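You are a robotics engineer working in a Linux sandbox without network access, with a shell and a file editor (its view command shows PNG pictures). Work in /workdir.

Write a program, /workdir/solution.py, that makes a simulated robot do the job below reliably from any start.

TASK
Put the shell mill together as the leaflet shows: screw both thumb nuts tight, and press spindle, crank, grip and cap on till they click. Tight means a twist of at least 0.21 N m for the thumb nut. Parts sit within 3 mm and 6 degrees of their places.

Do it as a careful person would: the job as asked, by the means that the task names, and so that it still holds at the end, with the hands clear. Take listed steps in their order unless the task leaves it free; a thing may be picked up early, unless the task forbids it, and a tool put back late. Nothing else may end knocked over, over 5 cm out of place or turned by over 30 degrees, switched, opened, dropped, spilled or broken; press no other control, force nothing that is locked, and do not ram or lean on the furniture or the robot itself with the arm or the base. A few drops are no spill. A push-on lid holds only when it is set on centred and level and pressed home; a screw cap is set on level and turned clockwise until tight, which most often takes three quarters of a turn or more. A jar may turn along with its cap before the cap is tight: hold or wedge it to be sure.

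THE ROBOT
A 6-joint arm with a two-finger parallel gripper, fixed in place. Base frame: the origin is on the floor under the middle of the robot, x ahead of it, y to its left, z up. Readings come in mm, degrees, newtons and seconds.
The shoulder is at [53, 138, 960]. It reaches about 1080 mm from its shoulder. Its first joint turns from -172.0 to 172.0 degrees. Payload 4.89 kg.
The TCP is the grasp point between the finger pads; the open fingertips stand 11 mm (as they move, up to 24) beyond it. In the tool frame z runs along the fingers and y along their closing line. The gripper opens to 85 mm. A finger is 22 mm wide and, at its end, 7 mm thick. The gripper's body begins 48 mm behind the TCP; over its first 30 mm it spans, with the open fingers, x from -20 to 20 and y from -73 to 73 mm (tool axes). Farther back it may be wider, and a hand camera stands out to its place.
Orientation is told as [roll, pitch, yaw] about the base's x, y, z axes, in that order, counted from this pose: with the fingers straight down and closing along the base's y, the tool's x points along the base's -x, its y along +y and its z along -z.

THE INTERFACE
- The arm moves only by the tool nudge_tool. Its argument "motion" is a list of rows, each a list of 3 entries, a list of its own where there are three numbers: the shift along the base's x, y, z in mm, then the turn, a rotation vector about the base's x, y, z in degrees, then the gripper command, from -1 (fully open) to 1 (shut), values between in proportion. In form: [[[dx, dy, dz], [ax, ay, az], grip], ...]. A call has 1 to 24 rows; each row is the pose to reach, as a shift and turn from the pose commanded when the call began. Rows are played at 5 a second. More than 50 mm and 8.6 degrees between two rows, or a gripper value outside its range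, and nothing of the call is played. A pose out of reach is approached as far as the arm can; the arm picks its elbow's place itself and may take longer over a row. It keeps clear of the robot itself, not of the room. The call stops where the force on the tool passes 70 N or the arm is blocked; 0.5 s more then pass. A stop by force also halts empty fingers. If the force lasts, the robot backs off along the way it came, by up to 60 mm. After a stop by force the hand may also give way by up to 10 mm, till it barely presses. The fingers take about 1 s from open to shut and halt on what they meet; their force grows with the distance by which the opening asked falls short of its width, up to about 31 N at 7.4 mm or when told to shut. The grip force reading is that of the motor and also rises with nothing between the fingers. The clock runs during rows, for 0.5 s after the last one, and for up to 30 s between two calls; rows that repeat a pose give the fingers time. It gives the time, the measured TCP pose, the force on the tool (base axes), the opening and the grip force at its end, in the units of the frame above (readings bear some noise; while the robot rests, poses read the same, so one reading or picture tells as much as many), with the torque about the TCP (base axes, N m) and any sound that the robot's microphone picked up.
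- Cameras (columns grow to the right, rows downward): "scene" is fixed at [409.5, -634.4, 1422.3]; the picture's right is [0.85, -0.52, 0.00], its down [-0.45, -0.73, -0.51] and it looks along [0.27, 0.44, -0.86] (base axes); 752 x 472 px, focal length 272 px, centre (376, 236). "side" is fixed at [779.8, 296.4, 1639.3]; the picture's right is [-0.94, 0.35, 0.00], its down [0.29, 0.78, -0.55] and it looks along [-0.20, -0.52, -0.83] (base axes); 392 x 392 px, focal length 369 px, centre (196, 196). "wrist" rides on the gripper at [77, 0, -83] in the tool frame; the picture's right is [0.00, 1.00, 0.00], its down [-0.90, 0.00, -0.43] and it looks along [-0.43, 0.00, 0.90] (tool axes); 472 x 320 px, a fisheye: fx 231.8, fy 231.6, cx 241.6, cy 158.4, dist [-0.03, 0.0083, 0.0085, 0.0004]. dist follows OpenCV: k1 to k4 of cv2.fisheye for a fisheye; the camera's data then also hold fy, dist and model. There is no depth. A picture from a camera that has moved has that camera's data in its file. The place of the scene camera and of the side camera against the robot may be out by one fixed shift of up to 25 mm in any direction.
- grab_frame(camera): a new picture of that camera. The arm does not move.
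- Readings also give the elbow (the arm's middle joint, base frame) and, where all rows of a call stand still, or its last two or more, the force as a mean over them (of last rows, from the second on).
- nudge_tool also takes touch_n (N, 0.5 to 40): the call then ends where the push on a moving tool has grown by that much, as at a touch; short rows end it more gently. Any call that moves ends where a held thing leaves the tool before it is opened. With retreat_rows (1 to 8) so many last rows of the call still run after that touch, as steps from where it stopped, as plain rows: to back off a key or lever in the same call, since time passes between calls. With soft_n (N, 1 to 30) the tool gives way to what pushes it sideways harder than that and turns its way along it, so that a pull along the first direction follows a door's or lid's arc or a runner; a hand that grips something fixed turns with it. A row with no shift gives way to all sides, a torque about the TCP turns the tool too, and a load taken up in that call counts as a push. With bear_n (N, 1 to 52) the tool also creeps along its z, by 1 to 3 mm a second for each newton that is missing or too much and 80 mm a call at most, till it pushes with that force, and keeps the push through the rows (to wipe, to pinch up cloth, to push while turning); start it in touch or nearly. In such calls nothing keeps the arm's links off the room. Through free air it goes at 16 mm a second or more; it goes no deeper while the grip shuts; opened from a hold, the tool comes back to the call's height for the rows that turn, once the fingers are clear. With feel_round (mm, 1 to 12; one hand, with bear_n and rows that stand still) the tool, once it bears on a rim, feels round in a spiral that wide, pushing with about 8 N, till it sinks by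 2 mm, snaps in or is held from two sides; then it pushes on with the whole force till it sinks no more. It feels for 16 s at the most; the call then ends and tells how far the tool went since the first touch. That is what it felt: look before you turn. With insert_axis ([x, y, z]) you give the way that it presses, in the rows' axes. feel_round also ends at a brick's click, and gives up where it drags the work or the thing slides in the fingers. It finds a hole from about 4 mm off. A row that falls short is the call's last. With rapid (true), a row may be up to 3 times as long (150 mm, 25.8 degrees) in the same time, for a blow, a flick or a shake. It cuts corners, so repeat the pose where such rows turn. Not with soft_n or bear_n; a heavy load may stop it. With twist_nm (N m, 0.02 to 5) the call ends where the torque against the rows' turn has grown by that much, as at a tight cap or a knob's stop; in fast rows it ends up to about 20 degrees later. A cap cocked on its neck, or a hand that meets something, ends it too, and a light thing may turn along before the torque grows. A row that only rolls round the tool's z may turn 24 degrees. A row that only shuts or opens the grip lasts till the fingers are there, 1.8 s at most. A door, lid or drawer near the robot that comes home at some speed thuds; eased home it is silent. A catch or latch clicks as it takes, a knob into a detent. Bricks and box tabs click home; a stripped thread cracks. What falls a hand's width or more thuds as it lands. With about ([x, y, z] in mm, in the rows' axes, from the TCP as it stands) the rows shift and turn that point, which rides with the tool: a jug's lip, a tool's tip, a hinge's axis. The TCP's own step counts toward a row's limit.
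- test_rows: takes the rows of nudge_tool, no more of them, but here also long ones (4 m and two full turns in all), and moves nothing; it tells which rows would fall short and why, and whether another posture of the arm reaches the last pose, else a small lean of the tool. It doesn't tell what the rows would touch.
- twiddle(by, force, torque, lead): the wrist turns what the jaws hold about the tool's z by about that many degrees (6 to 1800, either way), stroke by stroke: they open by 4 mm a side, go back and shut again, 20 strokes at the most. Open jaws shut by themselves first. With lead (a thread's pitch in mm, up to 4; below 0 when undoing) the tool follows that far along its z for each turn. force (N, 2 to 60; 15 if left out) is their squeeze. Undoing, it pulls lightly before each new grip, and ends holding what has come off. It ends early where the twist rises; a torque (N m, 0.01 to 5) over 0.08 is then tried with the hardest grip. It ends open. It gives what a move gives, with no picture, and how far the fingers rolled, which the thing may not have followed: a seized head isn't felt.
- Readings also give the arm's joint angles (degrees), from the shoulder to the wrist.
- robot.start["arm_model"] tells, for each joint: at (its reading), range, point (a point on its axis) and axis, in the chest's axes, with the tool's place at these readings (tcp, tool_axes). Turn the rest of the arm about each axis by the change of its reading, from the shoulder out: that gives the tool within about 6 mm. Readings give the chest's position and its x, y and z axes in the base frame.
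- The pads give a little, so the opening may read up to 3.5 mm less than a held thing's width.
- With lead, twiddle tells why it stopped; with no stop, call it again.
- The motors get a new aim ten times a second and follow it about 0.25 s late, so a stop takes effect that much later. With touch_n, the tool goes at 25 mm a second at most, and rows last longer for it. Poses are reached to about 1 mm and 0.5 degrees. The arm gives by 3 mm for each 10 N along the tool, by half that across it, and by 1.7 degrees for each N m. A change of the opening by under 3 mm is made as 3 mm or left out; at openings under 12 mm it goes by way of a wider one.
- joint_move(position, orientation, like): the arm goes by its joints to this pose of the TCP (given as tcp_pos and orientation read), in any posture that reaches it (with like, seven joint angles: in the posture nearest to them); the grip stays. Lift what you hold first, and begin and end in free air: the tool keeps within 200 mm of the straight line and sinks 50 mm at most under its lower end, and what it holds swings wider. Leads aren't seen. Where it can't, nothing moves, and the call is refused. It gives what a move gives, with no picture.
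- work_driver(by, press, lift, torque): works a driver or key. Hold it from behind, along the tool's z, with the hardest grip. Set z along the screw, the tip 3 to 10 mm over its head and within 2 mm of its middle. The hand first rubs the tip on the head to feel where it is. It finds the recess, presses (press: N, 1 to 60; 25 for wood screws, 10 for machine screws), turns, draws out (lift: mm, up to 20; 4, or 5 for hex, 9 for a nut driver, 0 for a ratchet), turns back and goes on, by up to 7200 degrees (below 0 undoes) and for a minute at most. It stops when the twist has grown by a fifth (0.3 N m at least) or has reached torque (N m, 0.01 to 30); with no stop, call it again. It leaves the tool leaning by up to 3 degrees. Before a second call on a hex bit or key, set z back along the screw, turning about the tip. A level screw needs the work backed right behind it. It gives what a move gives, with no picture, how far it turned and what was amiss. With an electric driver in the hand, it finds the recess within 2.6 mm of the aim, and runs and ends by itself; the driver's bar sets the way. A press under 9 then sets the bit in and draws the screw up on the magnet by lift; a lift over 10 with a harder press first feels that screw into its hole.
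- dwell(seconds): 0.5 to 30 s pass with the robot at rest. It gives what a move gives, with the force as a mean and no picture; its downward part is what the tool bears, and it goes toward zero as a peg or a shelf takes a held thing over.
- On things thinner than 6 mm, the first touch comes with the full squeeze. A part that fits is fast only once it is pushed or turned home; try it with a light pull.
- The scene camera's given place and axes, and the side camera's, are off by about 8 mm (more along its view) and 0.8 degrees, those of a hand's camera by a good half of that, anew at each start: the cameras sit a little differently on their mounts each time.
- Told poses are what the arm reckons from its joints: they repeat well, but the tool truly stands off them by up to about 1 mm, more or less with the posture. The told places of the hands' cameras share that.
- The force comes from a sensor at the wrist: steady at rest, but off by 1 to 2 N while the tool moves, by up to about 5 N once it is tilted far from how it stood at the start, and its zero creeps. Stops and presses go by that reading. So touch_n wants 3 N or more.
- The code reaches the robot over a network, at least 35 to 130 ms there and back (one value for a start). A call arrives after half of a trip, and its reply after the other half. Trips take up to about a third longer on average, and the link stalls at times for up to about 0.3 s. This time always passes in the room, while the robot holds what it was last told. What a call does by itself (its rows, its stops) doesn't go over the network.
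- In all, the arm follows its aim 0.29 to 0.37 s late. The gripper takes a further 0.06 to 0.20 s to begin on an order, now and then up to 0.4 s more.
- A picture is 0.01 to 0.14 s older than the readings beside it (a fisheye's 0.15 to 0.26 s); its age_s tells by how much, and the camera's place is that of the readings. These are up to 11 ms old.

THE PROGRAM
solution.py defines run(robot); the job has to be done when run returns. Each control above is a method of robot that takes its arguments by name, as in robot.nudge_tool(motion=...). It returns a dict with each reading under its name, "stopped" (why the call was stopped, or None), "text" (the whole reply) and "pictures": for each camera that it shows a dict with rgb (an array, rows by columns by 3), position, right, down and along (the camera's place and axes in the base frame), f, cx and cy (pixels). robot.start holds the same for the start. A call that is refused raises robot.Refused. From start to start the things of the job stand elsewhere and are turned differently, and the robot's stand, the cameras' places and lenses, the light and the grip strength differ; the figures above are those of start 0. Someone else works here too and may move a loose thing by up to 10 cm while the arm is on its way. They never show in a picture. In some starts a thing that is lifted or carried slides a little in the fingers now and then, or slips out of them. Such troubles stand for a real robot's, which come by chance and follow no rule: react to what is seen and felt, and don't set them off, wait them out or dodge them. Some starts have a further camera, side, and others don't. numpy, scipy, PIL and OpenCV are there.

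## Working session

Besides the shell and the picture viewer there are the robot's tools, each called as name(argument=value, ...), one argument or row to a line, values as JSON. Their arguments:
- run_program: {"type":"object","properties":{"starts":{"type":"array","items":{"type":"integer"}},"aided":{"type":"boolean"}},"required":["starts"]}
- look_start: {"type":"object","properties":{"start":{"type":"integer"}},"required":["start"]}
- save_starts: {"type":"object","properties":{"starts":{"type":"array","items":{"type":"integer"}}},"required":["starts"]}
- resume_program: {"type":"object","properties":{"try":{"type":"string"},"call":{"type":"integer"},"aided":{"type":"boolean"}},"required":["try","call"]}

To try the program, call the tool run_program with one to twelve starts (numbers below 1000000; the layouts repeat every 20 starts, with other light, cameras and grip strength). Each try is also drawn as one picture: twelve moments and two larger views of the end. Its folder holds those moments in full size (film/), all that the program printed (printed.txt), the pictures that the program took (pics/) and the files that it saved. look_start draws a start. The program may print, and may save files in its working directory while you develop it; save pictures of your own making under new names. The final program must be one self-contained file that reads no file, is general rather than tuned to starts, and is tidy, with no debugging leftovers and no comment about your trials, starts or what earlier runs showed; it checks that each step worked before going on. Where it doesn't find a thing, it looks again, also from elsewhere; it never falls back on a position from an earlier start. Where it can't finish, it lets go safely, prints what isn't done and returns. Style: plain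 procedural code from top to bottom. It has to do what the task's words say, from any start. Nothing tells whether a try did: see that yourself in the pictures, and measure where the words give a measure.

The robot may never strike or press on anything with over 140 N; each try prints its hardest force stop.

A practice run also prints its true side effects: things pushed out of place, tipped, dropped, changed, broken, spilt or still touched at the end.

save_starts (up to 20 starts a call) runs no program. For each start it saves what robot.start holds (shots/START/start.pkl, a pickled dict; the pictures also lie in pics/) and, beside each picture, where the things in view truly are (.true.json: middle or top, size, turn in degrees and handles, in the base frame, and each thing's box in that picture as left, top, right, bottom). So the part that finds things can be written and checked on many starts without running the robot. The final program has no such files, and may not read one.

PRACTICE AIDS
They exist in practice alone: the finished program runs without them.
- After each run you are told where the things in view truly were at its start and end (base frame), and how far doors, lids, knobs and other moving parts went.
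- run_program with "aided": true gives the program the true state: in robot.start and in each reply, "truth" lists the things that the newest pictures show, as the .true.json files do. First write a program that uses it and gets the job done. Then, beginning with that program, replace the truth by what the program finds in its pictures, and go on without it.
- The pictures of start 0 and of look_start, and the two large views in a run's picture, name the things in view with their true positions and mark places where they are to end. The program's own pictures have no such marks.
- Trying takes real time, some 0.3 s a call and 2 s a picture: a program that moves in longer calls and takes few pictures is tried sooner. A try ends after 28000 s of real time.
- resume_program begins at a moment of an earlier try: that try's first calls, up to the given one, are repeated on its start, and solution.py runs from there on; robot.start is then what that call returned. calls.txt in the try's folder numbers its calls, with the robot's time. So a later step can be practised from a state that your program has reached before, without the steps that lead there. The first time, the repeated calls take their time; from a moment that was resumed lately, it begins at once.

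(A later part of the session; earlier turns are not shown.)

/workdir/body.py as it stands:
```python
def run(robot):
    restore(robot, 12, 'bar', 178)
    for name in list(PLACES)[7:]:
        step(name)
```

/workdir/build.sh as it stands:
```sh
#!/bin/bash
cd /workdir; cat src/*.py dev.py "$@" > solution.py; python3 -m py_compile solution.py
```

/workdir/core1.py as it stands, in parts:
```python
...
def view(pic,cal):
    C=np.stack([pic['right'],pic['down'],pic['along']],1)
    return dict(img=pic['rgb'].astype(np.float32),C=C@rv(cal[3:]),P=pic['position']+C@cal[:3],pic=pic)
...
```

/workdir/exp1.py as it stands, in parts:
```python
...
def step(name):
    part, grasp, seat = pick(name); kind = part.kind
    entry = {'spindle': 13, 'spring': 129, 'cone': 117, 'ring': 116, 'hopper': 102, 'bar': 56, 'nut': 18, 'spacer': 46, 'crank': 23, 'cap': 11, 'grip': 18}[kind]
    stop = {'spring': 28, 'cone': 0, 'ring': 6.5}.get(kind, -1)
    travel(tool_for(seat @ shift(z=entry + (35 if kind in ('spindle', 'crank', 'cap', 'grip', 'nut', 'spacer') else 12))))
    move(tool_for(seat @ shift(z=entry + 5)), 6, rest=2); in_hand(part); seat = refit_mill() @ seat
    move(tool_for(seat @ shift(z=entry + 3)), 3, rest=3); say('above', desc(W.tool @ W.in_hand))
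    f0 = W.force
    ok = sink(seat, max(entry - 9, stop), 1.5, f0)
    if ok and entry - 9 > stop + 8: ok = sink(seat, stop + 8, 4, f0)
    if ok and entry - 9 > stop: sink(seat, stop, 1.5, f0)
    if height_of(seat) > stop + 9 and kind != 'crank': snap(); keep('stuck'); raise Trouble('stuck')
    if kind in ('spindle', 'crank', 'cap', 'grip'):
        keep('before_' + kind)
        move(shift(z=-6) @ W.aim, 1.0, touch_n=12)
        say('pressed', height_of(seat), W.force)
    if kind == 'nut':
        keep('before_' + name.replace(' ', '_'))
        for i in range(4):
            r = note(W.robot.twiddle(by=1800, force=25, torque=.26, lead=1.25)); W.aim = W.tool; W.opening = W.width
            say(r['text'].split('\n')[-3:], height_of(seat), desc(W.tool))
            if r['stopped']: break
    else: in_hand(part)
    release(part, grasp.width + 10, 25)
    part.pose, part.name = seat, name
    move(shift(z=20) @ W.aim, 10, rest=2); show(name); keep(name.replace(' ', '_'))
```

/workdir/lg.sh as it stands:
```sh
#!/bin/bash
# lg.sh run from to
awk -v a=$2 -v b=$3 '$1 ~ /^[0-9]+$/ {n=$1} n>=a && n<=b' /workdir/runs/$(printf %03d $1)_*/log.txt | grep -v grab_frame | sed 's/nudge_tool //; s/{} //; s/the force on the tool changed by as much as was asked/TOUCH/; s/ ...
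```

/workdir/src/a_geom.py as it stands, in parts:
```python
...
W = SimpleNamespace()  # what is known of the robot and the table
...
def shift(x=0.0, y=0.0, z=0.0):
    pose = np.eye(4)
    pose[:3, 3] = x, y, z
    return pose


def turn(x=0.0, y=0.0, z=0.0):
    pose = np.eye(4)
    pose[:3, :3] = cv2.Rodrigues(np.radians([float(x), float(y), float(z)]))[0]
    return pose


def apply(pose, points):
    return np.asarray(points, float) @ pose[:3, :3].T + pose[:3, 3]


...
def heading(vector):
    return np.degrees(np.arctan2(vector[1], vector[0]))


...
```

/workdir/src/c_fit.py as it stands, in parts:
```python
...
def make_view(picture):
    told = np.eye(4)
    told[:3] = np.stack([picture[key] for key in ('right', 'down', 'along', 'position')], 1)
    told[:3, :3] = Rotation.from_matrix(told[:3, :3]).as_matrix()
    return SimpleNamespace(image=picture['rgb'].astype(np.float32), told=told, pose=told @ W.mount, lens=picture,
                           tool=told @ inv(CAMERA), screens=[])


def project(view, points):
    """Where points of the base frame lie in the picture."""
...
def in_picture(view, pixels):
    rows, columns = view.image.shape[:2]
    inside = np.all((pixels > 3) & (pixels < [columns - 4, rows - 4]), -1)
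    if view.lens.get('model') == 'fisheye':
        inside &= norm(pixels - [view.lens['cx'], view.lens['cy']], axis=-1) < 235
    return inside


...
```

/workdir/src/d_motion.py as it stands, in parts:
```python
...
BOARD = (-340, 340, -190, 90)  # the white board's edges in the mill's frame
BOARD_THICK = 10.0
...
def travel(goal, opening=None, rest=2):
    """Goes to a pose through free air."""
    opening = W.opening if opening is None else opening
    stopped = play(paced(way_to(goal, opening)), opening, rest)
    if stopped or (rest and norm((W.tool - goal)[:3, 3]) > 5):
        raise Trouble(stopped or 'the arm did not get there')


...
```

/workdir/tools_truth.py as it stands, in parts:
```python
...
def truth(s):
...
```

resume_program(
  try="012_start12",
  call=178,
  aided=true,
)

```text
start 12: the program crashed; ended at 337 s after 21 calls; force stops 0; side effects: sm nut0 is still touched; picture: runs/013_start12/film.png
truly, at the start (base frame, mm): mill drawer middle [646.0, -21.0, 775.0], turned -37.0 degrees; coil spring middle [749.0, -168.0, 756.0], turned 151.0 degrees; cone burr middle [819.0, -113.0, 754.0], turned 76.0 degrees; ring burr middle [681.0, -139.0, 761.0], turned 4.0 degrees; red hopper middle [453.0, -502.0, 773.0], turned -153.0 degrees; bridge bar middle [329.0, -651.0, 755.0], turned 176.0 degrees; blue spacer middle [390.0, -581.0, 762.0], turned -127.0 degrees; mill spindle middle [643.0, -290.0, 821.0], turned -135.0 degrees; thumb nut middle [251.0, -374.0, 757.0], turned 150.0 degrees; thumb nut middle [248.0, -540.0, 757.0], turned -102.0 degrees; crank arm middle [307.0, -379.0, 765.0], turned -135.0 degrees; crank grip middle [333.0, -530.0, 764.0], turned -67.0 degrees; spindle cap middle [802.0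, -246.0, 749.0], turned 163.0 degrees; straining cloth middle [261.0, -828.0, 760.0], its own corners [[277.0, -764.0, 741.0], [195.0, -824.0, 741.0], [221.0, -900.0, 741.0], [370.0, -802.0, 741.0]], 29% lying open; mill box middle [516.0, -361.0, 839.0], turned -135.0 degrees; white board middle [481.0, -325.0, 759.0], turned -135.0 degrees
truly, at the end (base frame, mm): mill drawer middle [499.0, -344.0, 785.0], turned -134.0 degrees; cone burr middle [516.0, -361.0, 853.0], turned 112.0 degrees; ring burr middle [517.0, -361.0, 851.0], turned -15.0 degrees; red hopper middle [516.0, -360.0, 877.0], turned 144.0 degrees; bridge bar middle [517.0, -362.0, 905.0], turned -135.0 degrees; blue spacer middle [390.0, -581.0, 762.0], turned -127.0 degrees; mill spindle middle [517.0, -361.0, 886.0], turned -143.0 degrees; thumb nut middle [553.0, -324.0, 924.0], turned 88.0 degrees; thumb nut middle [248.0, -540.0, 757.0], turned -102.0 degrees; crank arm middle [307.0, -379.0, 765.0], turned -135.0 degrees; crank grip middle [333.0, -530.0, 764.0], turned -67.0 degrees; spindle cap middle [802.0, -246.0, 749.0], turned 163.0 degrees; mill box middle [517.0, -361.0, 839.0], turned -135.0 degrees; white board middle [481.0, -325.0, 759.0], turned -135.0 degrees; shell mill leaflet middle [770.0, -523.0, 873.0], turned -127.0 degrees
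[182] nut fit [ 195.8 -180.4    0.5] ax [-0.   3.9] tilt 3.9 yaw -74.5 0.87 mid [ 195.76 -179.9     7.49] [('nut', [195.9, -181.0, 6.0], 0, 150.0), ('nut', [316.2, -66.6, 6.0], 0, -102.0)]
[182] hold [0. 0. 9.] 135 0 43.4 0.0 0.28
[185] down None
[186] width 27.3 27.4
[189] in hand nut [-1.02  0.29  1.08] [ 0.15  2.58 -0.04] 0.83 pose [ 196.  -178.6   39.3] ax [1.  2.3] tilt 2.6 yaw -72.0 [('nut', [195.9, -181.0, 46.0], 1, 150.0), ('nut', [316.2, -66.6, 6.0], 0, -102.0)]
[192] in hand nut [-1.55  0.28  1.85] [ 0.29  2.96 -0.02] 0.77 pose [-50.5   0.1 181.4] ax [2.8 0.7] tilt 2.9 yaw -134.7 [('nut', [-51.8, -1.2, 189.0], 0, 88.0), ('nut', [316.2, -66.6, 6.0], 0, -102.0)]
[193] mill [ 0.4 -0.3 -0. ] ax [-0.  0.] tilt 0.0 yaw 0.2 0.68 spindle [-0.   0.1 64. ] ax [-0.  0.] tilt 0.0 yaw 0.2 0.7 [([517.0, -361.0, 839.0], -135.0)]
[194] above [-52.1   0.7 181.1] ax [-0.3  0.4] tilt 0.4 yaw -134.9
[195] sink True 8.2 [ 0.38 -0.69 -0.51]
[196] sink False 8.2 [ 0.08  0.47 -2.2 ]
[197] sink False 8.2 [0.19 0.16 1.76]
[198] sink True 8.2 [0.19 0.43 0.68]
[199] KEEP stuck sim 336.8 real 63 {'nudge_tool': 53, 'grab_frame': 9}
Traceback (most recent call last):
  File "solution.py", line 824, in run
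    step(name)
    ~~~~^^^^^^
  File "solution.py", line 806, in step
    if height_of(seat) > stop + 9 and kind != 'crank': snap(); keep('stuck'); raise Trouble('stuck')
                                                                              ^^^^^^^^^^^^^^^^^^^^^^
<run_path>.Trouble: stuck
```

```bash
cd /workdir; sed -i "s/stop = {'spring': 28, 'cone': 0, 'ring': 6.5}/stop = {'spring': 28, 'cone': 0, 'ring': 6.5, 'nut': 6}/" exp1.py; ./build.sh exp1.py body.py
```

```text
(no output)
```

resume_program(
  try="012_start12",
  call=178,
  aided=true,
)

```text
start 12: the program crashed; ended at 777 s after 104 calls; force stops 0; side effects: none; picture: runs/014_start12/film.png
truly, at the start (base frame, mm): mill drawer middle [646.0, -21.0, 775.0], turned -37.0 degrees; coil spring middle [749.0, -168.0, 756.0], turned 151.0 degrees; cone burr middle [819.0, -113.0, 754.0], turned 76.0 degrees; ring burr middle [681.0, -139.0, 761.0], turned 4.0 degrees; red hopper middle [453.0, -502.0, 773.0], turned -153.0 degrees; bridge bar middle [329.0, -651.0, 755.0], turned 176.0 degrees; blue spacer middle [390.0, -581.0, 762.0], turned -127.0 degrees; mill spindle middle [643.0, -290.0, 821.0], turned -135.0 degrees; thumb nut middle [251.0, -374.0, 757.0], turned 150.0 degrees; thumb nut middle [248.0, -540.0, 757.0], turned -102.0 degrees; crank arm middle [307.0, -379.0, 765.0], turned -135.0 degrees; crank grip middle [333.0, -530.0, 764.0], turned -67.0 degrees; spindle cap middle [802.0, -246.0, 749.0], turned 163.0 degrees; straining cloth middle [261.0, -828.0, 760.0], its own corners [[277.0, -764.0, 741.0], [195.0, -824.0, 741.0], [221.0, -900.0, 741.0], [370.0, -802.0, 741.0]], 29% lying open; mill box middle [516.0, -361.0, 839.0], turned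 -135.0 degrees; white board middle [481.0, -325.0, 759.0], turned -135.0 degrees
truly, at the end (base frame, mm): mill drawer middle [499.0, -344.0, 785.0], turned -134.0 degrees; ring burr middle [517.0, -361.0, 851.0], turned -15.0 degrees; red hopper middle [516.0, -360.0, 877.0], turned 143.0 degrees; bridge bar middle [517.0, -361.0, 905.0], turned -136.0 degrees; blue spacer middle [516.0, -361.0, 922.0], turned -104.0 degrees; mill spindle middle [516.0, -361.0, 886.0], turned -143.0 degrees; thumb nut middle [553.0, -324.0, 917.0], turned -58.0 degrees; thumb nut middle [480.0, -398.0, 918.0], turned 30.0 degrees; crank arm middle [485.0, -394.0, 950.0], turned -134.0 degrees; crank grip middle [333.0, -530.0, 764.0], turned -67.0 degrees; spindle cap middle [802.0, -246.0, 749.0], turned 163.0 degrees; shell mill leaflet middle [770.0, -523.0, 873.0], turned -127.0 degrees; mill box middle [517.0, -361.0, 839.0], turned -135.0 degrees; white board middle [481.0, -325.0, 759.0], turned -135.0 degrees; orange t-shirt middle [1183.0, -222.0, 770.0], its own corners (two of the hem, then the upper outer ends) [[1143.0, -152.0, 742.0], [1155.0, -234.0, 744.0], [1114.0, -274.0, 741.0], [1207.0, -120.0, 741.0]], the middle of its top edge [1235.0, -309.0, 749.0], 18% lying open
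 -104.0)]
[253] KEEP spacer sim 731.9 real 801 {'nudge_tool': 148, 'grab_frame': 26, 'twiddle': 623}
[257] crank fit [ 113.9 -135.8    0.1] ax [-0.   1.9] tilt 1.9 yaw -0.2 0.78 mid [ 159.42 -135.46   15.17] [('crank', [160.1, -136.9, 14.0], 0, -135.0)]
[257] hold [28.  0.  9.] 0 0 30 0.5 0.08
[260] down None
[261] width 13.9 14
[264] in hand crank [-0.65  0.2  -0.28] [-0.1  -0.46  0.13] 0.71 pose [ 114.2 -135.3   40.9] ax [-0.4 -0.1] tilt 0.4 yaw -0.3 [('crank', [159.4, -136.2, 55.0], 0, -135.0)]
[267] in hand crank [-0.18 -0.07  0.24] [-0.44 -0.06 -0.05] 0.61 pose [  0.2   0.1 211.2] ax [-0.1 -0.2] tilt 0.2 yaw 0.2 [('crank', [44.8, -0.6, 225.0], 1, -135.0)]
[268] mill [-0.1  0.2  0. ] ax [0. 0.] tilt 0.0 yaw 0.1 0.85 spindle [ 0.6  0.1 64. ] ax [0. 0.] tilt 0.0 yaw 0.1 0.63 [([516.0, -361.0, 839.0], -135.0)]
[269] above [  0.1  -0.4 208.8] ax [-0.   0.4] tilt 0.4 yaw 0.1
[270] sink False 14.2 [0.99 0.36 0.04]
[271] sink False 8.1 [2.72 0.35 1.06]
[273] sink True 2.6 [-0.22 -0.36  1.07]
[274] sink True 2.2 [-0.01 -0.01  1.37]
[274] KEEP before_crank sim 766.1 real 856 {'nudge_tool': 195, 'grab_frame': 33, 'twiddle': 623}
[275] pressed 2.1977241064242072 [-0.2  0.6  1.4]
[276] in hand crank [ 0.45 -0.02 -0.75] [-0.23  0.39 -0.02] 0.55 pose [  0.2   0.6 186.6] ax [ 0.  -0.5] tilt 0.5 yaw 0.2 [('crank', [45.6, -0.2, 199.0], 0, -134.0)]
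[280] TRUE [('crank', [45.6, -0.2, 199.0], 0, -134.0)]
[280] KEEP crank sim 772.8 real 870 {'nudge_tool': 207, 'grab_frame': 35, 'twiddle': 623}
Traceback (most recent call last):
  File "solution.py", line 824, in run
    step(name)
    ~~~~^^^^^^
  File "solution.py", line 796, in step
    part, grasp, seat = pick(name); kind = part.kind
                        ~~~~^^^^^^
  File "solution.py", line 741, in pick
    examine(part)
    ~~~~~~~^^^^^^
  File "solution.py", line 718, in examine
    travel(camera_pose(mid, yaw, pitch, d), rest=3); views.append(snap())
    ~~~~~~^^^^^^^^^^^^^^^^^^^^^^^^^^^^^^^^^^^^^^^^^
  File "solution.py", line 522, in travel
    stopped = play(paced(way_to(goal, opening)), opening, rest)
                         ~~~~~~^^^^^^^^^^^^^^^
  File "solution.py", line 516, in way_to
    raise Trouble('there is no free way for the hand')
<run_path>.Trouble: there is no free way for the hand
```

```bash
cd /workdir; ./lg.sh 14 193 280 330 | grep -v "^[0-9]* [0-9]* t "
```

```text
 # mill [ 0. -0.3 -0. ] ax [-0. -0.] tilt 0.0 yaw 0.1 0.69 spindle [ 0.4 0.3 64. ] ax [-0. -0.] tilt 0.0 yaw 0.1 0.62 [([517.0, -361.0, 839.0], -135.0)]
 # above [-52.2 0.9 181.2] ax [0.1 0.4] tilt 0.4 yaw -150.0
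195 10 {'touch_n': 5} t 333.0 p [-51.6 0.6 195. ] F [ 0.1 -0.1 0.1] T [0.02, 0.01, -0.01] w 27.6 33.7 
 # sink False 9.3 [ 0.36 -0.37 0.01]
196 5 {'touch_n': 5} t 334.2 p [-51.5 0.4 194. ] F [0.6 0.1 0.8] T [0.05, -0.01, 0.02] w 27.6 34.2 stopped in row 3: TOUCH
 # sink True 8.3 [0.55 0.33 0.74]
197 4 {'touch_n': 5} t 335.4 p [-51.5 0.4 194. ] F [0.5 0.2 0.5] T [0.04, -0.04, 0.01] w 27.6 33.9 stopped in row 3: TOUCH
 # sink True 8.3 [0.48 0.4 0.44]
198 twiddle 0 {'by': 1800, 'force': 25, 'torque': 0.26, 'lead': 1.25} t 399.0 p [-52.1 0.4 191.9] F [ 0.2 -0.2 0.3] T [0.01, -0.04, 0.0] w 41.5 0.0 fingers rolled: 960.0 | strokes: 6
 # ['chest axes: [[1.0, 0.0, 0.0], [0.0, 1.0, 0.0], [0.0, 0.0, 1.0]]', 'fingers rolled: 960.0', 'strokes: 6'] 6.162998680721131 [-52.1 0.4 191.9] ax [-0.4 0.6] tilt 179.3 yaw 120.0
199 twiddle 0 {'by': 1800, 'force': 25, 'torque': 0.26, 'lead': 1.25} t 463.4 p [-51.8 -0.4 189.4] F [0.4 0.2 0.5] T [0.05, -0.02, 0.0] w 41.2 0.1 fingers rolled: 900.0 | strokes: 6
 # ['chest axes: [[1.0, 0.0, 0.0], [0.0, 1.0, 0.0], [0.0, 0.0, 1.0]]', 'fingers rolled: 900.0', 'strokes: 6'] 3.6627833329788473 [-51.8 -0.4 189.4] ax [0.3 0.7] tilt 179.2 yaw 119.9
200 twiddle 0 {'by': 1800, 'force': 25, 'torque': 0.26, 'lead': 1.25} t 510.7 p [-52.1 0.4 189.2] F [-0.4 0.1 0.1] T [-0.02, 0.04, 0.0] w 41.2 0.1 fingers rolled: 442.0 | strokes: 5 | stopped: the twist at the wrist rose to the torque asked for
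 # ['fingers rolled: 442.0', 'strokes: 5', 'stopped: the twist at the wrist rose to the torque asked for'] 3.4579842543248596 [-52.1 0.4 189.2] ax [0.3 1. ] tilt 179.0 yaw -91.7
 # TRUE [('nut', [-51.8, -0.8, 165.0], 0, -60.0), ('nut', [316.0, -67.1, 6.0], 0, -102.0)]
 # nut fit [315.4 -66.4 -0. ] ax [-0.7 4. ] tilt 4.1 yaw 38.0 0.86 mid [315.35 -65.92 6.95] [('nut', [-51.8, -0.8, 165.0], 0, -60.0), ('nut', [316.0, -67.1, 6.0], 0, -102.0)]
 # hold [0. 0. 9.] 15 0 43.4 0.0 0.27
211 4 {'touch_n': 6} t 528.3 p [315. -65.8 25.3] F [-0.2 0.2 0.7] T [0.0, 0.05, 0.02] w 43.1 0.0 
 # down None
 # width 27.6 27.4
 # in hand nut [-1.3 0.26 0.8 ] [ 0.41 1.4 -0. ] 0.73 pose [316. -64.3 38.6] ax [0.5 1.4] tilt 1.5 yaw 39.9 [('nut', [-51.8, -0.8, 165.0], 0, -60.0), ('nut', [315.3, -66.4, 46.0], 1, -101.0)]
 # in hand nut [-1.69 0.45 1.34] [ 0.41 2.33 -0.05] 0.83 pose [ 50.7 -0.1 181.4] ax [-2.2 -0.4] tilt 2.2 yaw 164.9 [('nut', [-51.8, -0.8, 165.0], 0, -60.0), ('nut', [52.1, -1.0, 189.0], 1, 24.0)]
 # mill [-0.1 0.2 0. ] ax [-0. -0.] tilt 0.0 yaw 0.0 0.69 spindle [-0.3 -0.3 64. ] ax [-0. -0.] tilt 0.0 yaw 0.0 0.69 [([517.0, -361.0, 839.0], -135.0)]
 # above [ 52.1 0. 181.3] ax [0.2 0.1] tilt 0.2 yaw 164.9
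221 10 {'touch_n': 5} t 544.4 p [ 52.4 0.1 194.6] F [-0.6 -0.6 0.1] T [0.02, 0.05, -0.01] w 27.6 33.7 
 # sink False 8.9 [ 0.06 -0.29 -0.27]
222 5 {'touch_n': 5} t 545.7 p [ 52.3 -0.2 192.7] F [-0.7 -0.4 0.7] T [-0.05, 0.08, 0.0] w 27.6 33.9 stopped in row 4: TOUCH
 # sink True 7.0 [-0.4 -0.09 0.32]
223 3 {'touch_n': 5} t 547.0 p [ 52.3 -0.2 192.7] F [-0.8 -0.3 3.6] T [-0.06, 0.09, -0.01] w 27.6 33.6 
 # sink False 7.0 [-0.39 -0.12 2.1 ]
224 twiddle 0 {'by': 1800, 'force': 25, 'torque': 0.26, 'lead': 1.25} t 613.6 p [ 52. 0.3 189.1] F [ 0.2 -0.5 0.3] T [0.0, -0.06, -0.02] w 41.2 0.0 fingers rolled: 1150.0 | strokes: 7
 # ['chest axes: [[1.0, 0.0, 0.0], [0.0, 1.0, 0.0], [0.0, 0.0, 1.0]]', 'fingers rolled: 1150.0', 'strokes: 7'] 3.387470537626559 [ 52. 0.3 189.1] ax [-0.3 0.8] tilt 179.2 yaw 109.7
225 twiddle 0 {'by': 1800, 'force': 25, 'torque': 0.26, 'lead': 1.25} t 690.3 p [ 52.9 -0.1 186.2] F [-0.1 0. 0.3] T [-0.02, 0.01, -0.01] w 41.2 0.0 fingers rolled: 584.0 | strokes: 8 | stopped: the twist at the wrist rose to the torque asked for
 # ['fingers rolled: 584.0', 'strokes: 8', 'stopped: the twist at the wrist rose to the torque asked for'] 0.49280950931259326 [ 52.9 -0.1 186.2] ax [-0.6 0.7] tilt 179.0 yaw -121.5
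 # TRUE [('nut', [-51.8, -0.9, 166.0], 0, -58.0), ('nut', [52.2, -1.2, 167.0], 0, 30.0)]
 # spacer fit [245.4 65. -0.2] ax [ 0.7 -0.9] tilt 1.2 yaw 4.9 0.78 mid [245.53 64.8 11.15] [('spacer', [245.8, 62.7, 11.0], 0, -127.0)]
 # hold [ 0. 0. 11.35] 60 0 36 2.1000000000000005 1.62
236 4 {'touch_n': 6} t 708.1 p [245.6 64.5 28.2] F [-0.1 -0.4 0.8] T [-0.06, -0.01, 0.0] w 37.2 0.0 
 # down None
 # width 19.2 20
 # in hand spacer [-0.1 0.25 -0.96] [-0.3 -1.16 -0.02] 0.79 pose [245.1 64.7 40.4] ax [-0.2 -1.2] tilt 1.2 yaw 6.0 [('spacer', [245.1, 63.4, 51.0], 0, -128.0)]
 # in hand spacer [-0.3 0.26 -0.98] [ 0.07 -1.64 -0.02] 0.54 pose [ -0.3 0.9 212.5] ax [-0.3 -1.8] tilt 1.8 yaw 30.1 [('spacer', [-0.1, -0.7, 223.0], 0, -104.0)]
 # mill [ 0.4 -0.3 0. ] ax [0. 0.] tilt 0.0 yaw -0.3 0.75 spindle [ 0.1 -0.8 64. ] ax [0. 0.] tilt 0.0 yaw -0.3 0.64 [([516.0, -361.0, 839.0], -135.0)]
 # above [ -0.2 0.7 209.5] ax [-0.4 -0.2] tilt 0.4 yaw 30.3
246 10 {'touch_n': 5} t 722.4 p [ -0.3 0.3 225.5] F [-0.4 -0.4 0.2] T [-0.1, -0.01, 0.01] w 19.2 33.9 
 # sink False 37.0 [-0.04 -0.01 -0.15]
247 10 {'touch_n': 5} t 725.1 p [ -0.3 0.6 196. ] F [-0.4 -0.4 0.3] T [-0.07, 0.02, 0.01] w 19.2 33.6 
 # sink False 7.5 [-0.11 -0.15 0.16]
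248 8 {'touch_n': 5} t 727.3 p [ -0.3 0.2 188.3] F [-0.4 -0.1 2. ] T [-0.09, 0.03, 0.01] w 19.2 33.2 
 # sink False -0.2 [-0.13 -0.14 1.79]
 # in hand spacer [-1.13 -0.01 0.08] [-0.9 0.61 -0.01] 0.29 pose [ -0.4 1.1 160. ] ax [0.6 0.5] tilt 0.8 yaw 30.3 [('spacer', [0.2, -1.1, 171.0], 0, -104.0)]
 # TRUE [('spacer', [0.2, -1.1, 171.0], 1, -104.0)]
 # crank fit [ 113.9 -135.8 0.1] ax [-0. 1.9] tilt 1.9 yaw -0.2 0.78 mid [ 159.42 -135.46 15.17] [('crank', [160.1, -136.9, 14.0], 0, -135.0)]
 # hold [28. 0. 9.] 0 0 30 0.5 0.08
260 4 {'touch_n': 6} t 746.0 p [ 141.9 -135.4 26.7] F [-0.3 -0.4 0.5] T [-0.07, -0.01, 0.01] w 30.1 0.0 
 # down None
 # width 13.9 14
 # in hand crank [-0.65 0.2 -0.28] [-0.1 -0.46 0.13] 0.71 pose [ 114.2 -135.3 40.9] ax [-0.4 -0.1] tilt 0.4 yaw -0.3 [('crank', [159.4, -136.2, 55.0], 0, -135.0)]
 # in hand crank [-0.18 -0.07 0.24] [-0.44 -0.06 -0.05] 0.61 pose [ 0.2 0.1 211.2] ax [-0.1 -0.2] tilt 0.2 yaw 0.2 [('crank', [44.8, -0.6, 225.0], 1, -135.0)]
 # mill [-0.1 0.2 0. ] ax [0. 0.] tilt 0.0 yaw 0.1 0.85 spindle [ 0.6 0.1 64. ] ax [0. 0.] tilt 0.0 yaw 0.1 0.63 [([516.0, -361.0, 839.0], -135.0)]
 # above [ 0.1 -0.4 208.8] ax [-0. 0.4] tilt 0.4 yaw 0.1
270 10 {'touch_n': 5} t 760.2 p [ 27.6 0.5 222.9] F [0.5 0.1 0.4] T [-0.02, 0.0, 0.0] w 13.9 33.8 
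 # sink False 14.2 [0.99 0.36 0.04]
271 4 {'touch_n': 5} t 761.7 p [ 27.4 0.4 216.9] F [ 2.5 -0.2 1.2] T [-0.06, -0.02, -0.02] w 13.9 33.5 
 # sink False 8.1 [2.72 0.35 1.06]
273 8 {'touch_n': 5} t 764.7 p [ 27.7 0.6 211.4] F [-0.6 -1. 1.2] T [-0.14, 0.01, 0.02] w 13.9 34.2 stopped in row 7: TOUCH
 # sink True 2.6 [-0.22 -0.36 1.07]
274 5 {'touch_n': 5} t 766.1 p [ 27.8 0.6 211.1] F [-0.4 -0.6 1.5] T [-0.08, -0.01, 0.02] w 13.9 33.7 stopped in row 4: TOUCH
 # sink True 2.2 [-0.01 -0.01 1.37]
275 6 {'touch_n': 12} t 768.2 p [ 27.9 0.7 211.1] F [-0.3 -0.6 1.4] T [-0.1, -0.03, 0.03] w 13.9 33.4 stopped in row 6: TOUCH
 # pressed 2.1977241064242072 [-0.2 0.6 1.4]
 # in hand crank [ 0.45 -0.02 -0.75] [-0.23 0.39 -0.02] 0.55 pose [ 0.2 0.6 186.6] ax [ 0. -0.5] tilt 0.5 yaw 0.2 [('crank', [45.6, -0.2, 199.0], 0, -134.0)]
 # TRUE [('crank', [45.6, -0.2, 199.0], 0, -134.0)]
```

```bash
cd /workdir
cat mont.py; ls shots/3 shots/3/pics; python3 - <<'E'
import cv2, numpy as np
ims=[cv2.resize(cv2.imread(f'/workdir/shots/{s}/pics/000_scene.png'),(470,295),interpolation=cv2.INTER_AREA) for s in (1,2,3,5,7,9,11,14,16,17,18,19)]
cv2.imwrite('/workdir/v/a.png',np.vstack([np.hstack(ims[i:i+3]) for i in range(0,12,3)]))
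E
```

```text
import cv2,numpy as np,sys
def mont(files,cols,crop=None,k=2,out='/workdir/v/a.png',rot=False,gamma=1.0):
    t=[]
    for f in files:
        im=cv2.imread(f) if isinstance(f,str) else f
        if crop: im=im[crop[1]:crop[3],crop[0]:crop[2]]
        im=cv2.resize(im,None,fx=k,fy=k,interpolation=cv2.INTER_CUBIC)
        if gamma!=1: im=(255*(im/255.)**gamma).astype(np.uint8)
        if rot: im=im[::-1,::-1].copy()
        if isinstance(f,str): cv2.putText(im,f.split('/')[-1][:-4],(3,14),0,.5,(0,255,255),1)
        t.append(im)
    while len(t)%cols: t.append(t[0]*0)
    cv2.imwrite(out,np.vstack([np.hstack(t[i:i+cols]) for i in range(0,len(t),cols)]))
shots/3:
pics
start.pkl

shots/3/pics:
000_scene.json
000_scene.png
000_scene.true.json
000_side.json
000_side.png
000_side.true.json
000_wrist.json
000_wrist.png
000_wrist.true.json
```

View /workdir/v/a.png

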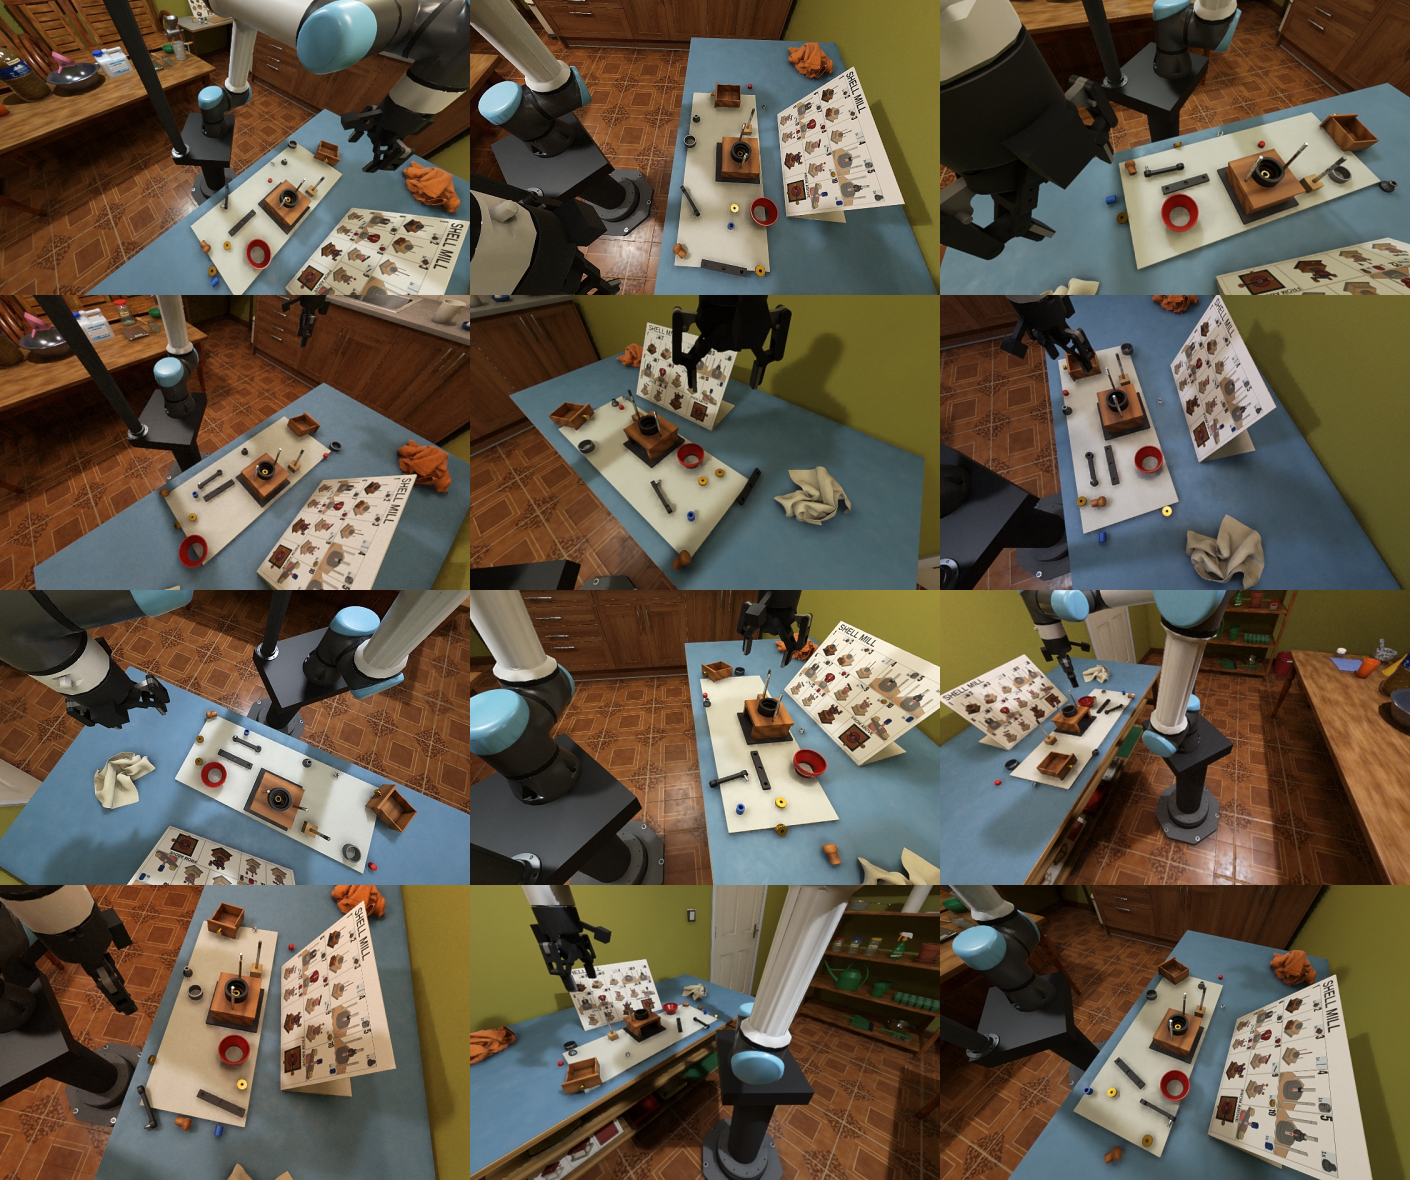

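```bash
cd /workdir; cat tools_truth.py; cat > t_col.py <<'E'
import pickle,sys,glob
exec(''.join(open(f).read() for f in sorted(glob.glob('src/*.py'))))
from tools_truth import truth
W.mount=np.eye(4); np.set_printoptions(precision=2,suppress=True,linewidth=200)
def site(s):
    T=truth(s); sp=[t for t in T if t['name']=='mill spindle'][0]['centre']
    return shift(sp[0], sp[1], 750) @ turn(z=-135) @ shift(140, -40)
if __name__=='__main__':
  for s in range(20):
    d=pickle.load(open(f'shots/{s}/start.pkl','rb')); S=site(s); out=f'{s} '
    for cam,p in d['pictures'].items():
        v=make_view(p)
        for nm,P in (('W',[(x,y,0) for x in range(-300,301,30) for y in (-160,-130,-100)]),('B',[(x,y,-10) for x in (-450,-420,420,450) for y in range(-150,50,15)])):
            px=project(v,apply(S,P)); ok=in_picture(v,px)
            if ok.sum()<20: continue
            c=v.image[px[ok,1].astype(int),px[ok,0].astype(int)]; m=np.median(c,0)
            out+=f' {cam[:2]}{nm}{m.astype(int)} {(m[0]-m[2])/(m[0]+m[2]):.2f}'
    print(out)
E
python3 t_col.py
```

```text
import json,glob,pickle
def truth(s):
    out=[]
    for c in ['scene','side','wrist']:
        try: t=json.load(open(f'/workdir/shots/{s}/pics/000_{c}.true.json'))['things']
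        except FileNotFoundError: continue
        for x in t:
            if not any(o['name']==x['name'] and o['centre']==x['centre'] for o in out): out.append(x)
    return out
0  scW[171 177 150] 0.07 scB[ 82 107 114] -0.17 wrW[185 173 141] 0.13 wrB[ 92 112 118] -0.13 siW[160 150 129] 0.11 siB[70 89 98] -0.17
1  scW[201 200 183] 0.05 scB[106 128 141] -0.14 wrW[199 190 170] 0.08 wrB[114  84  63] 0.28 siW[177 169 149] 0.09 siB[ 89 108 122] -0.15
2  scW[171 159 129] 0.14 scB[104 129 140] -0.15 wrW[175 174 149] 0.08 wrB[101 138 154] -0.21 siW[152 146 121] 0.11 siB[ 86 116 133] -0.21
3  scW[199 197 178] 0.06 scB[100 125 133] -0.14 wrW[172 164 149] 0.07 wrB[82 87 89] -0.04 siW[192 176 148] 0.13 siB[ 83 102 105] -0.12
4  scW[197 190 156] 0.12 scB[100 112 114] -0.07 wrW[182 162 128] 0.17 wrB[87 80 67] 0.13 siW[176 164 129] 0.15 siB[ 81 104 111] -0.16
5  scW[174 153 125] 0.16 scB[101 117 127] -0.11 wrW[187 164 131] 0.18 wrB[105 121 133] -0.12 siW[180 146 114] 0.22 siB[ 93 102 108] -0.07
6  scW[202 179 144] 0.17 scB[108 123 127] -0.08 wrW[218 198 178] 0.10 wrB[ 91 105 110] -0.09 siW[185 175 152] 0.10 siB[ 95 115 128] -0.15
7  scW[182 178 151] 0.09 scB[ 82 106 113] -0.16 wrW[172 162 142] 0.10 wrB[ 83  97 102] -0.10 siW[154 146 120] 0.12 siB[67 87 91] -0.15
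8  scW[218 218 201] 0.04 scB[115 146 159] -0.16 wrW[198 186 159] 0.11 wrB[ 91 110 113] -0.11 siW[220 205 178] 0.11 siB[117 143 156] -0.14
9  scW[176 165 159] 0.05 scB[ 68  85 100] -0.19 wrW[212 204 176] 0.09 wrB[ 83 105 111] -0.14 siW[191 176 144] 0.14 siB[ 82 104 113] -0.16
10  scW[224 210 176] 0.12 scB[128 157 171] -0.14 wrW[207 196 164] 0.12 wrB[113 138 150] -0.14 siW[192 183 147] 0.13 siB[105 132 144] -0.16
11  scW[207 209 199] 0.02 scB[108 142 170] -0.22 wrW[216 207 197] 0.05 wrB[106 107  99] 0.03 siW[173 170 162] 0.03 siB[ 80 108 130] -0.24
12  scW[202 198 177] 0.07 scB[104 128 138] -0.14 wrW[224 214 190] 0.08 wrB[104 120 101] 0.01 siW[190 176 148] 0.12 siB[ 90 107 115] -0.12
13  scW[203 191 167] 0.10 scB[120 147 159] -0.14 wrW[212 199 164] 0.13 wrB[127 154 165] -0.13 siW[186 172 143] 0.13 siB[108 131 145] -0.15
14  scW[222 214 187] 0.09 scB[115 119 117] -0.01 wrW[201 199 183] 0.05 wrB[74 43 26] 0.48 siW[174 155 131] 0.14 siB[85 89 86] -0.00
15  scW[245 229 203] 0.09 scB[133 156 175] -0.13 wrW[201 196 177] 0.06 wrB[122 148 165] -0.15 siW[201 190 166] 0.10 siB[104 121 134] -0.13
16  scW[206 196 182] 0.06 scB[ 96 124 144] -0.20 wrW[207 197 180] 0.07 wrB[71 83 89] -0.11 siW[180 169 154] 0.08 siB[ 78  94 108] -0.16
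17  scW[194 165 129] 0.20 scB[103 113 116] -0.06 wrW[233 217 180] 0.13 wrB[129 157 171] -0.14 siW[199 186 152] 0.13 siB[112 132 136] -0.10
18  scW[165 155 131] 0.11 scB[ 88 121 144] -0.24 wrW[191 177 148] 0.13 wrB[119 153 178] -0.20 siW[128 116  98] 0.13 siB[56 69 82] -0.19
19  scW[165 156 128] 0.13 scB[ 92 118 133] -0.18 wrW[191 182 156] 0.10 wrB[108 140 159] -0.19 siW[177 167 138] 0.12 siB[ 93 119 135] -0.18
```

```bash
cd /workdir; cat > src/e_table.py <<'E'
# ---------------------------------------------------------------- finding the board

WHITE, BLUE, WARM = 1, 2, 3


def tints(view):
    """Sorts a picture's pixels into white, blue and warm ones."""
    red, green, blue = np.moveaxis(cv2.GaussianBlur(view.image, (0, 0), 0.8) + 5, 2, 0)
    warmth = (red - blue) / (red + blue)
    white = (green > 100) & (warmth > 0) & (warmth < 0.28) & (np.abs(red - green) < 0.12 * (red + green))
    return np.select([white, (warmth <= 0) & (blue > 55), (warmth > 0.28) & (red > 1.2 * green)], [WHITE, BLUE, WARM])


def sample(view, layer, points):
    """What a layer of the picture holds at points of the base frame; 0 outside of it."""
    pixels = project(view, points)
    inside = in_picture(view, pixels) & ((points - view.pose[:3, 3]) @ view.pose[:3, 2] > 0)
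    index = np.where(inside[..., None], pixels + 0.5, 0).astype(int)
    return layer[index[..., 1], index[..., 0]] * inside


def stand(places):
    """Upright poses from rows of x, y, z and heading."""
    poses = np.tile(np.eye(4), (len(places), 1, 1))
    poses[:, :3, :3] = Rotation.from_euler('z', places[:, 3:], degrees=True).as_matrix()
    poses[:, :3, 3] = places[:, :3]
    return poses


def search(views, marks, frame, low, high, count=3000):
    """The upright pose, between bounds in a frame, at which most marks (x, y, z, tint) show their tint; and that share."""
    random, layers, marks = np.random.default_rng(0), [tints(view) for view in views], np.array(marks, float)
    places, spread = random.uniform(low, high, (count, 4)), np.subtract(high, low) / count ** 0.25
    for _ in range(9):
        poses = frame @ stand(places)
        points = marks[:, :3] @ np.swapaxes(poses[:, :3, :3], 1, 2) + poses[:, None, :3, 3]
        shares = np.array([(sample(view, layer, points) == marks[:, 3]).mean(1) for view, layer in zip(views, layers)])
        order = np.argsort(-shares.sum(0))[:40]
        places = np.vstack([places[order], np.repeat(places[order], 25, 0) + random.normal(size=(1000, 4)) * spread])
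        spread *= 0.65
    return poses[order[0]], shares[:, order[0]].max()


def rim(xs, ys, step):
    """Points round a rectangle."""
    across, along = np.arange(xs[0], xs[1], step), np.arange(ys[0], ys[1], step)
    return [(x, y) for x in across for y in ys] + [(x, y) for x in xs for y in along]


def board_marks(gaps):
    marks = [(x, y, 74, WARM) for x, y in rim((-50, 50), (-48, 48), 20)]
    for gap in gaps:
        for sign, z, tint in ((-1, 0, WHITE), (1, -BOARD_THICK, BLUE)):
            edges = np.array(BOARD) + sign * gap * np.array([-1, 1, -1, 1])
            marks += [(x, y, z, tint) for x, y in rim(edges[:2], edges[2:], 80)]
    return marks
E
cat > t_board.py <<'E'
from t_col import *
import time
for s in range(20):
    d=pickle.load(open(f'shots/{s}/start.pkl','rb')); S=site(s); t0=time.time()
    views=[make_view(p) for p in d['pictures'].values()]
    for vs in (views, views[:2]):
        pose,share=search(vs,board_marks([25]),np.eye(4),(100,-800,600,-200),(900,800,900,20),30000)
        T=inv(S)@pose; print(s,T[:3,3],round(heading(T[:3,0]),1),round(share,2),round(time.time()-t0,1),end=' | ')
    print(d['tcp_pos'],d['orientation'],d['joint angles'][-1])
E
python3 t_board.py
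```

```text
0 [-21.72  -1.36   5.33] 2.1 0.93 1.6 | 0 [-29.01   2.18  -3.26] 3.0 0.92 2.5 | [536.8, 160.3, 1046.6] [0.1, 0.1, 0.0] 3.0
1 [-12.58  -2.16 -17.68] -0.5 0.92 1.3 | 1 [-15.04  -1.18 -13.8 ] -0.2 0.93 2.2 | [517.7, -381.0, 1116.7] [0.0, 0.0, 0.0] -52.8
2 [-2.99 -1.81  5.34] 1.8 0.85 1.5 | 2 [-6.84  1.85 -0.2 ] 3.5 0.86 2.6 | [117.8, -547.8, 1128.0] [-0.1, 0.0, 0.0] -98.1
3 [ 1.45  5.94 -0.12] -0.1 0.88 1.6 | 3 [-0.41  5.11  1.66] -2.5 0.9 2.7 | [257.1, -588.2, 1052.6] [-0.1, 0.0, 0.0] -83.9
4 [-10.8   -4.66  14.68] -0.4 0.92 1.5 | 4 [11.17 -5.54 22.61] -2.7 0.86 2.8 | [263.0, -344.5, 1066.6] [0.0, 0.0, 0.0] -79.1
5 [ 1.23 -8.23 10.72] 0.2 0.9 1.4 | 5 [ -5.02 -10.77  15.56] -0.7 0.93 2.4 | [573.5, 87.4, 1115.0] [0.2, 0.0, 0.0] -5.3
6 [-13.08   9.44   4.79] 1.2 0.86 1.4 | 6 [-14.31  11.1    3.65] 0.6 0.86 2.4 | [435.9, -383.9, 1125.2] [-0.1, 0.0, 0.0] -60.0
7 [10.07 15.3  -2.8 ] 0.7 0.81 1.4 | 7 [ 7.41 10.25  9.11] 0.3 0.81 2.3 | [315.0, -551.3, 1105.2] [0.0, 0.0, 0.0] -77.9
8 [ 7.99 -2.77  0.96] 0.5 0.89 1.5 | 8 [-0.08  4.14  8.62] 0.6 0.89 2.5 | [605.5, -94.4, 1073.4] [0.0, 0.0, 0.0] -23.8
9 [-4.23 13.86  4.01] 0.7 0.9 1.5 | 9 [-13.25  12.54  -7.98] 0.3 0.89 2.5 | [453.5, -264.6, 1050.6] [0.0, 0.0, 0.0] -50.3
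10 [ 5.14 -1.22 13.6 ] -1.9 0.93 1.3 | 10 [ 4.93 -4.04 13.34] -2.4 0.93 2.6 | [92.4, -553.3, 1129.5] [0.0, 0.0, 0.1] -100.7
11 [  7.66  15.97 -15.2 ] 2.1 0.92 1.5 | 11 [15.01 16.5   2.11] 1.0 0.92 2.5 | [176.3, -611.5, 1070.8] [0.0, 0.0, 0.0] -91.6
12 [11.41  3.01  9.35] -1.7 0.88 1.4 | 12 [16.86  0.65 14.69] -1.2 0.9 2.4 | [249.0, -538.3, 1059.8] [0.0, 0.0, 0.0] -84.2
13 [-10.33  16.81  10.16] -0.8 0.9 1.6 | 13 [-9.49 15.72 11.12] -0.8 0.89 2.7 | [434.4, -251.4, 1095.1] [0.0, -0.1, 0.0] -51.2
14 [ 8.52 -5.01 18.86] -2.6 0.86 1.5 | 14 [2.31 2.51 7.54] -2.2 0.85 2.7 | [517.2, -318.1, 1049.9] [0.0, 0.0, 0.1] -48.8
15 [ 6.35 10.94 -9.33] 1.1 0.86 1.5 | 15 [ 5.14  6.37 -7.89] 0.5 0.9 2.6 | [560.1, 22.0, 1033.5] [0.0, 0.0, 0.0] -13.0
16 [-6.15 -4.63  9.79] -0.8 0.85 1.5 | 16 [  5.58  14.95 -12.25] -0.8 0.86 2.6 | [378.1, -275.4, 1064.3] [0.0, 0.0, 0.1] -59.6
17 [12.43 -0.71  7.71] 1.3 0.86 1.6 | 17 [3.22 3.32 3.02] -0.7 0.86 2.7 | [371.4, -339.7, 1069.5] [0.0, 0.0, 0.0] -64.4
18 [-2.46  4.19 -4.9 ] 1.9 0.81 1.6 | 18 [-12.1   -9.07   8.2 ] 1.8 0.81 2.8 | [520.9, 35.3, 1116.8] [0.0, 0.0, 0.1] -12.6
19 [12.24  8.82 11.71] -1.4 0.86 1.6 | 19 [-5.02  9.04 -7.08] -0.0 0.89 2.8 | [561.2, -8.8, 1110.4] [-0.2, 0.0, 0.0] -16.4
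```

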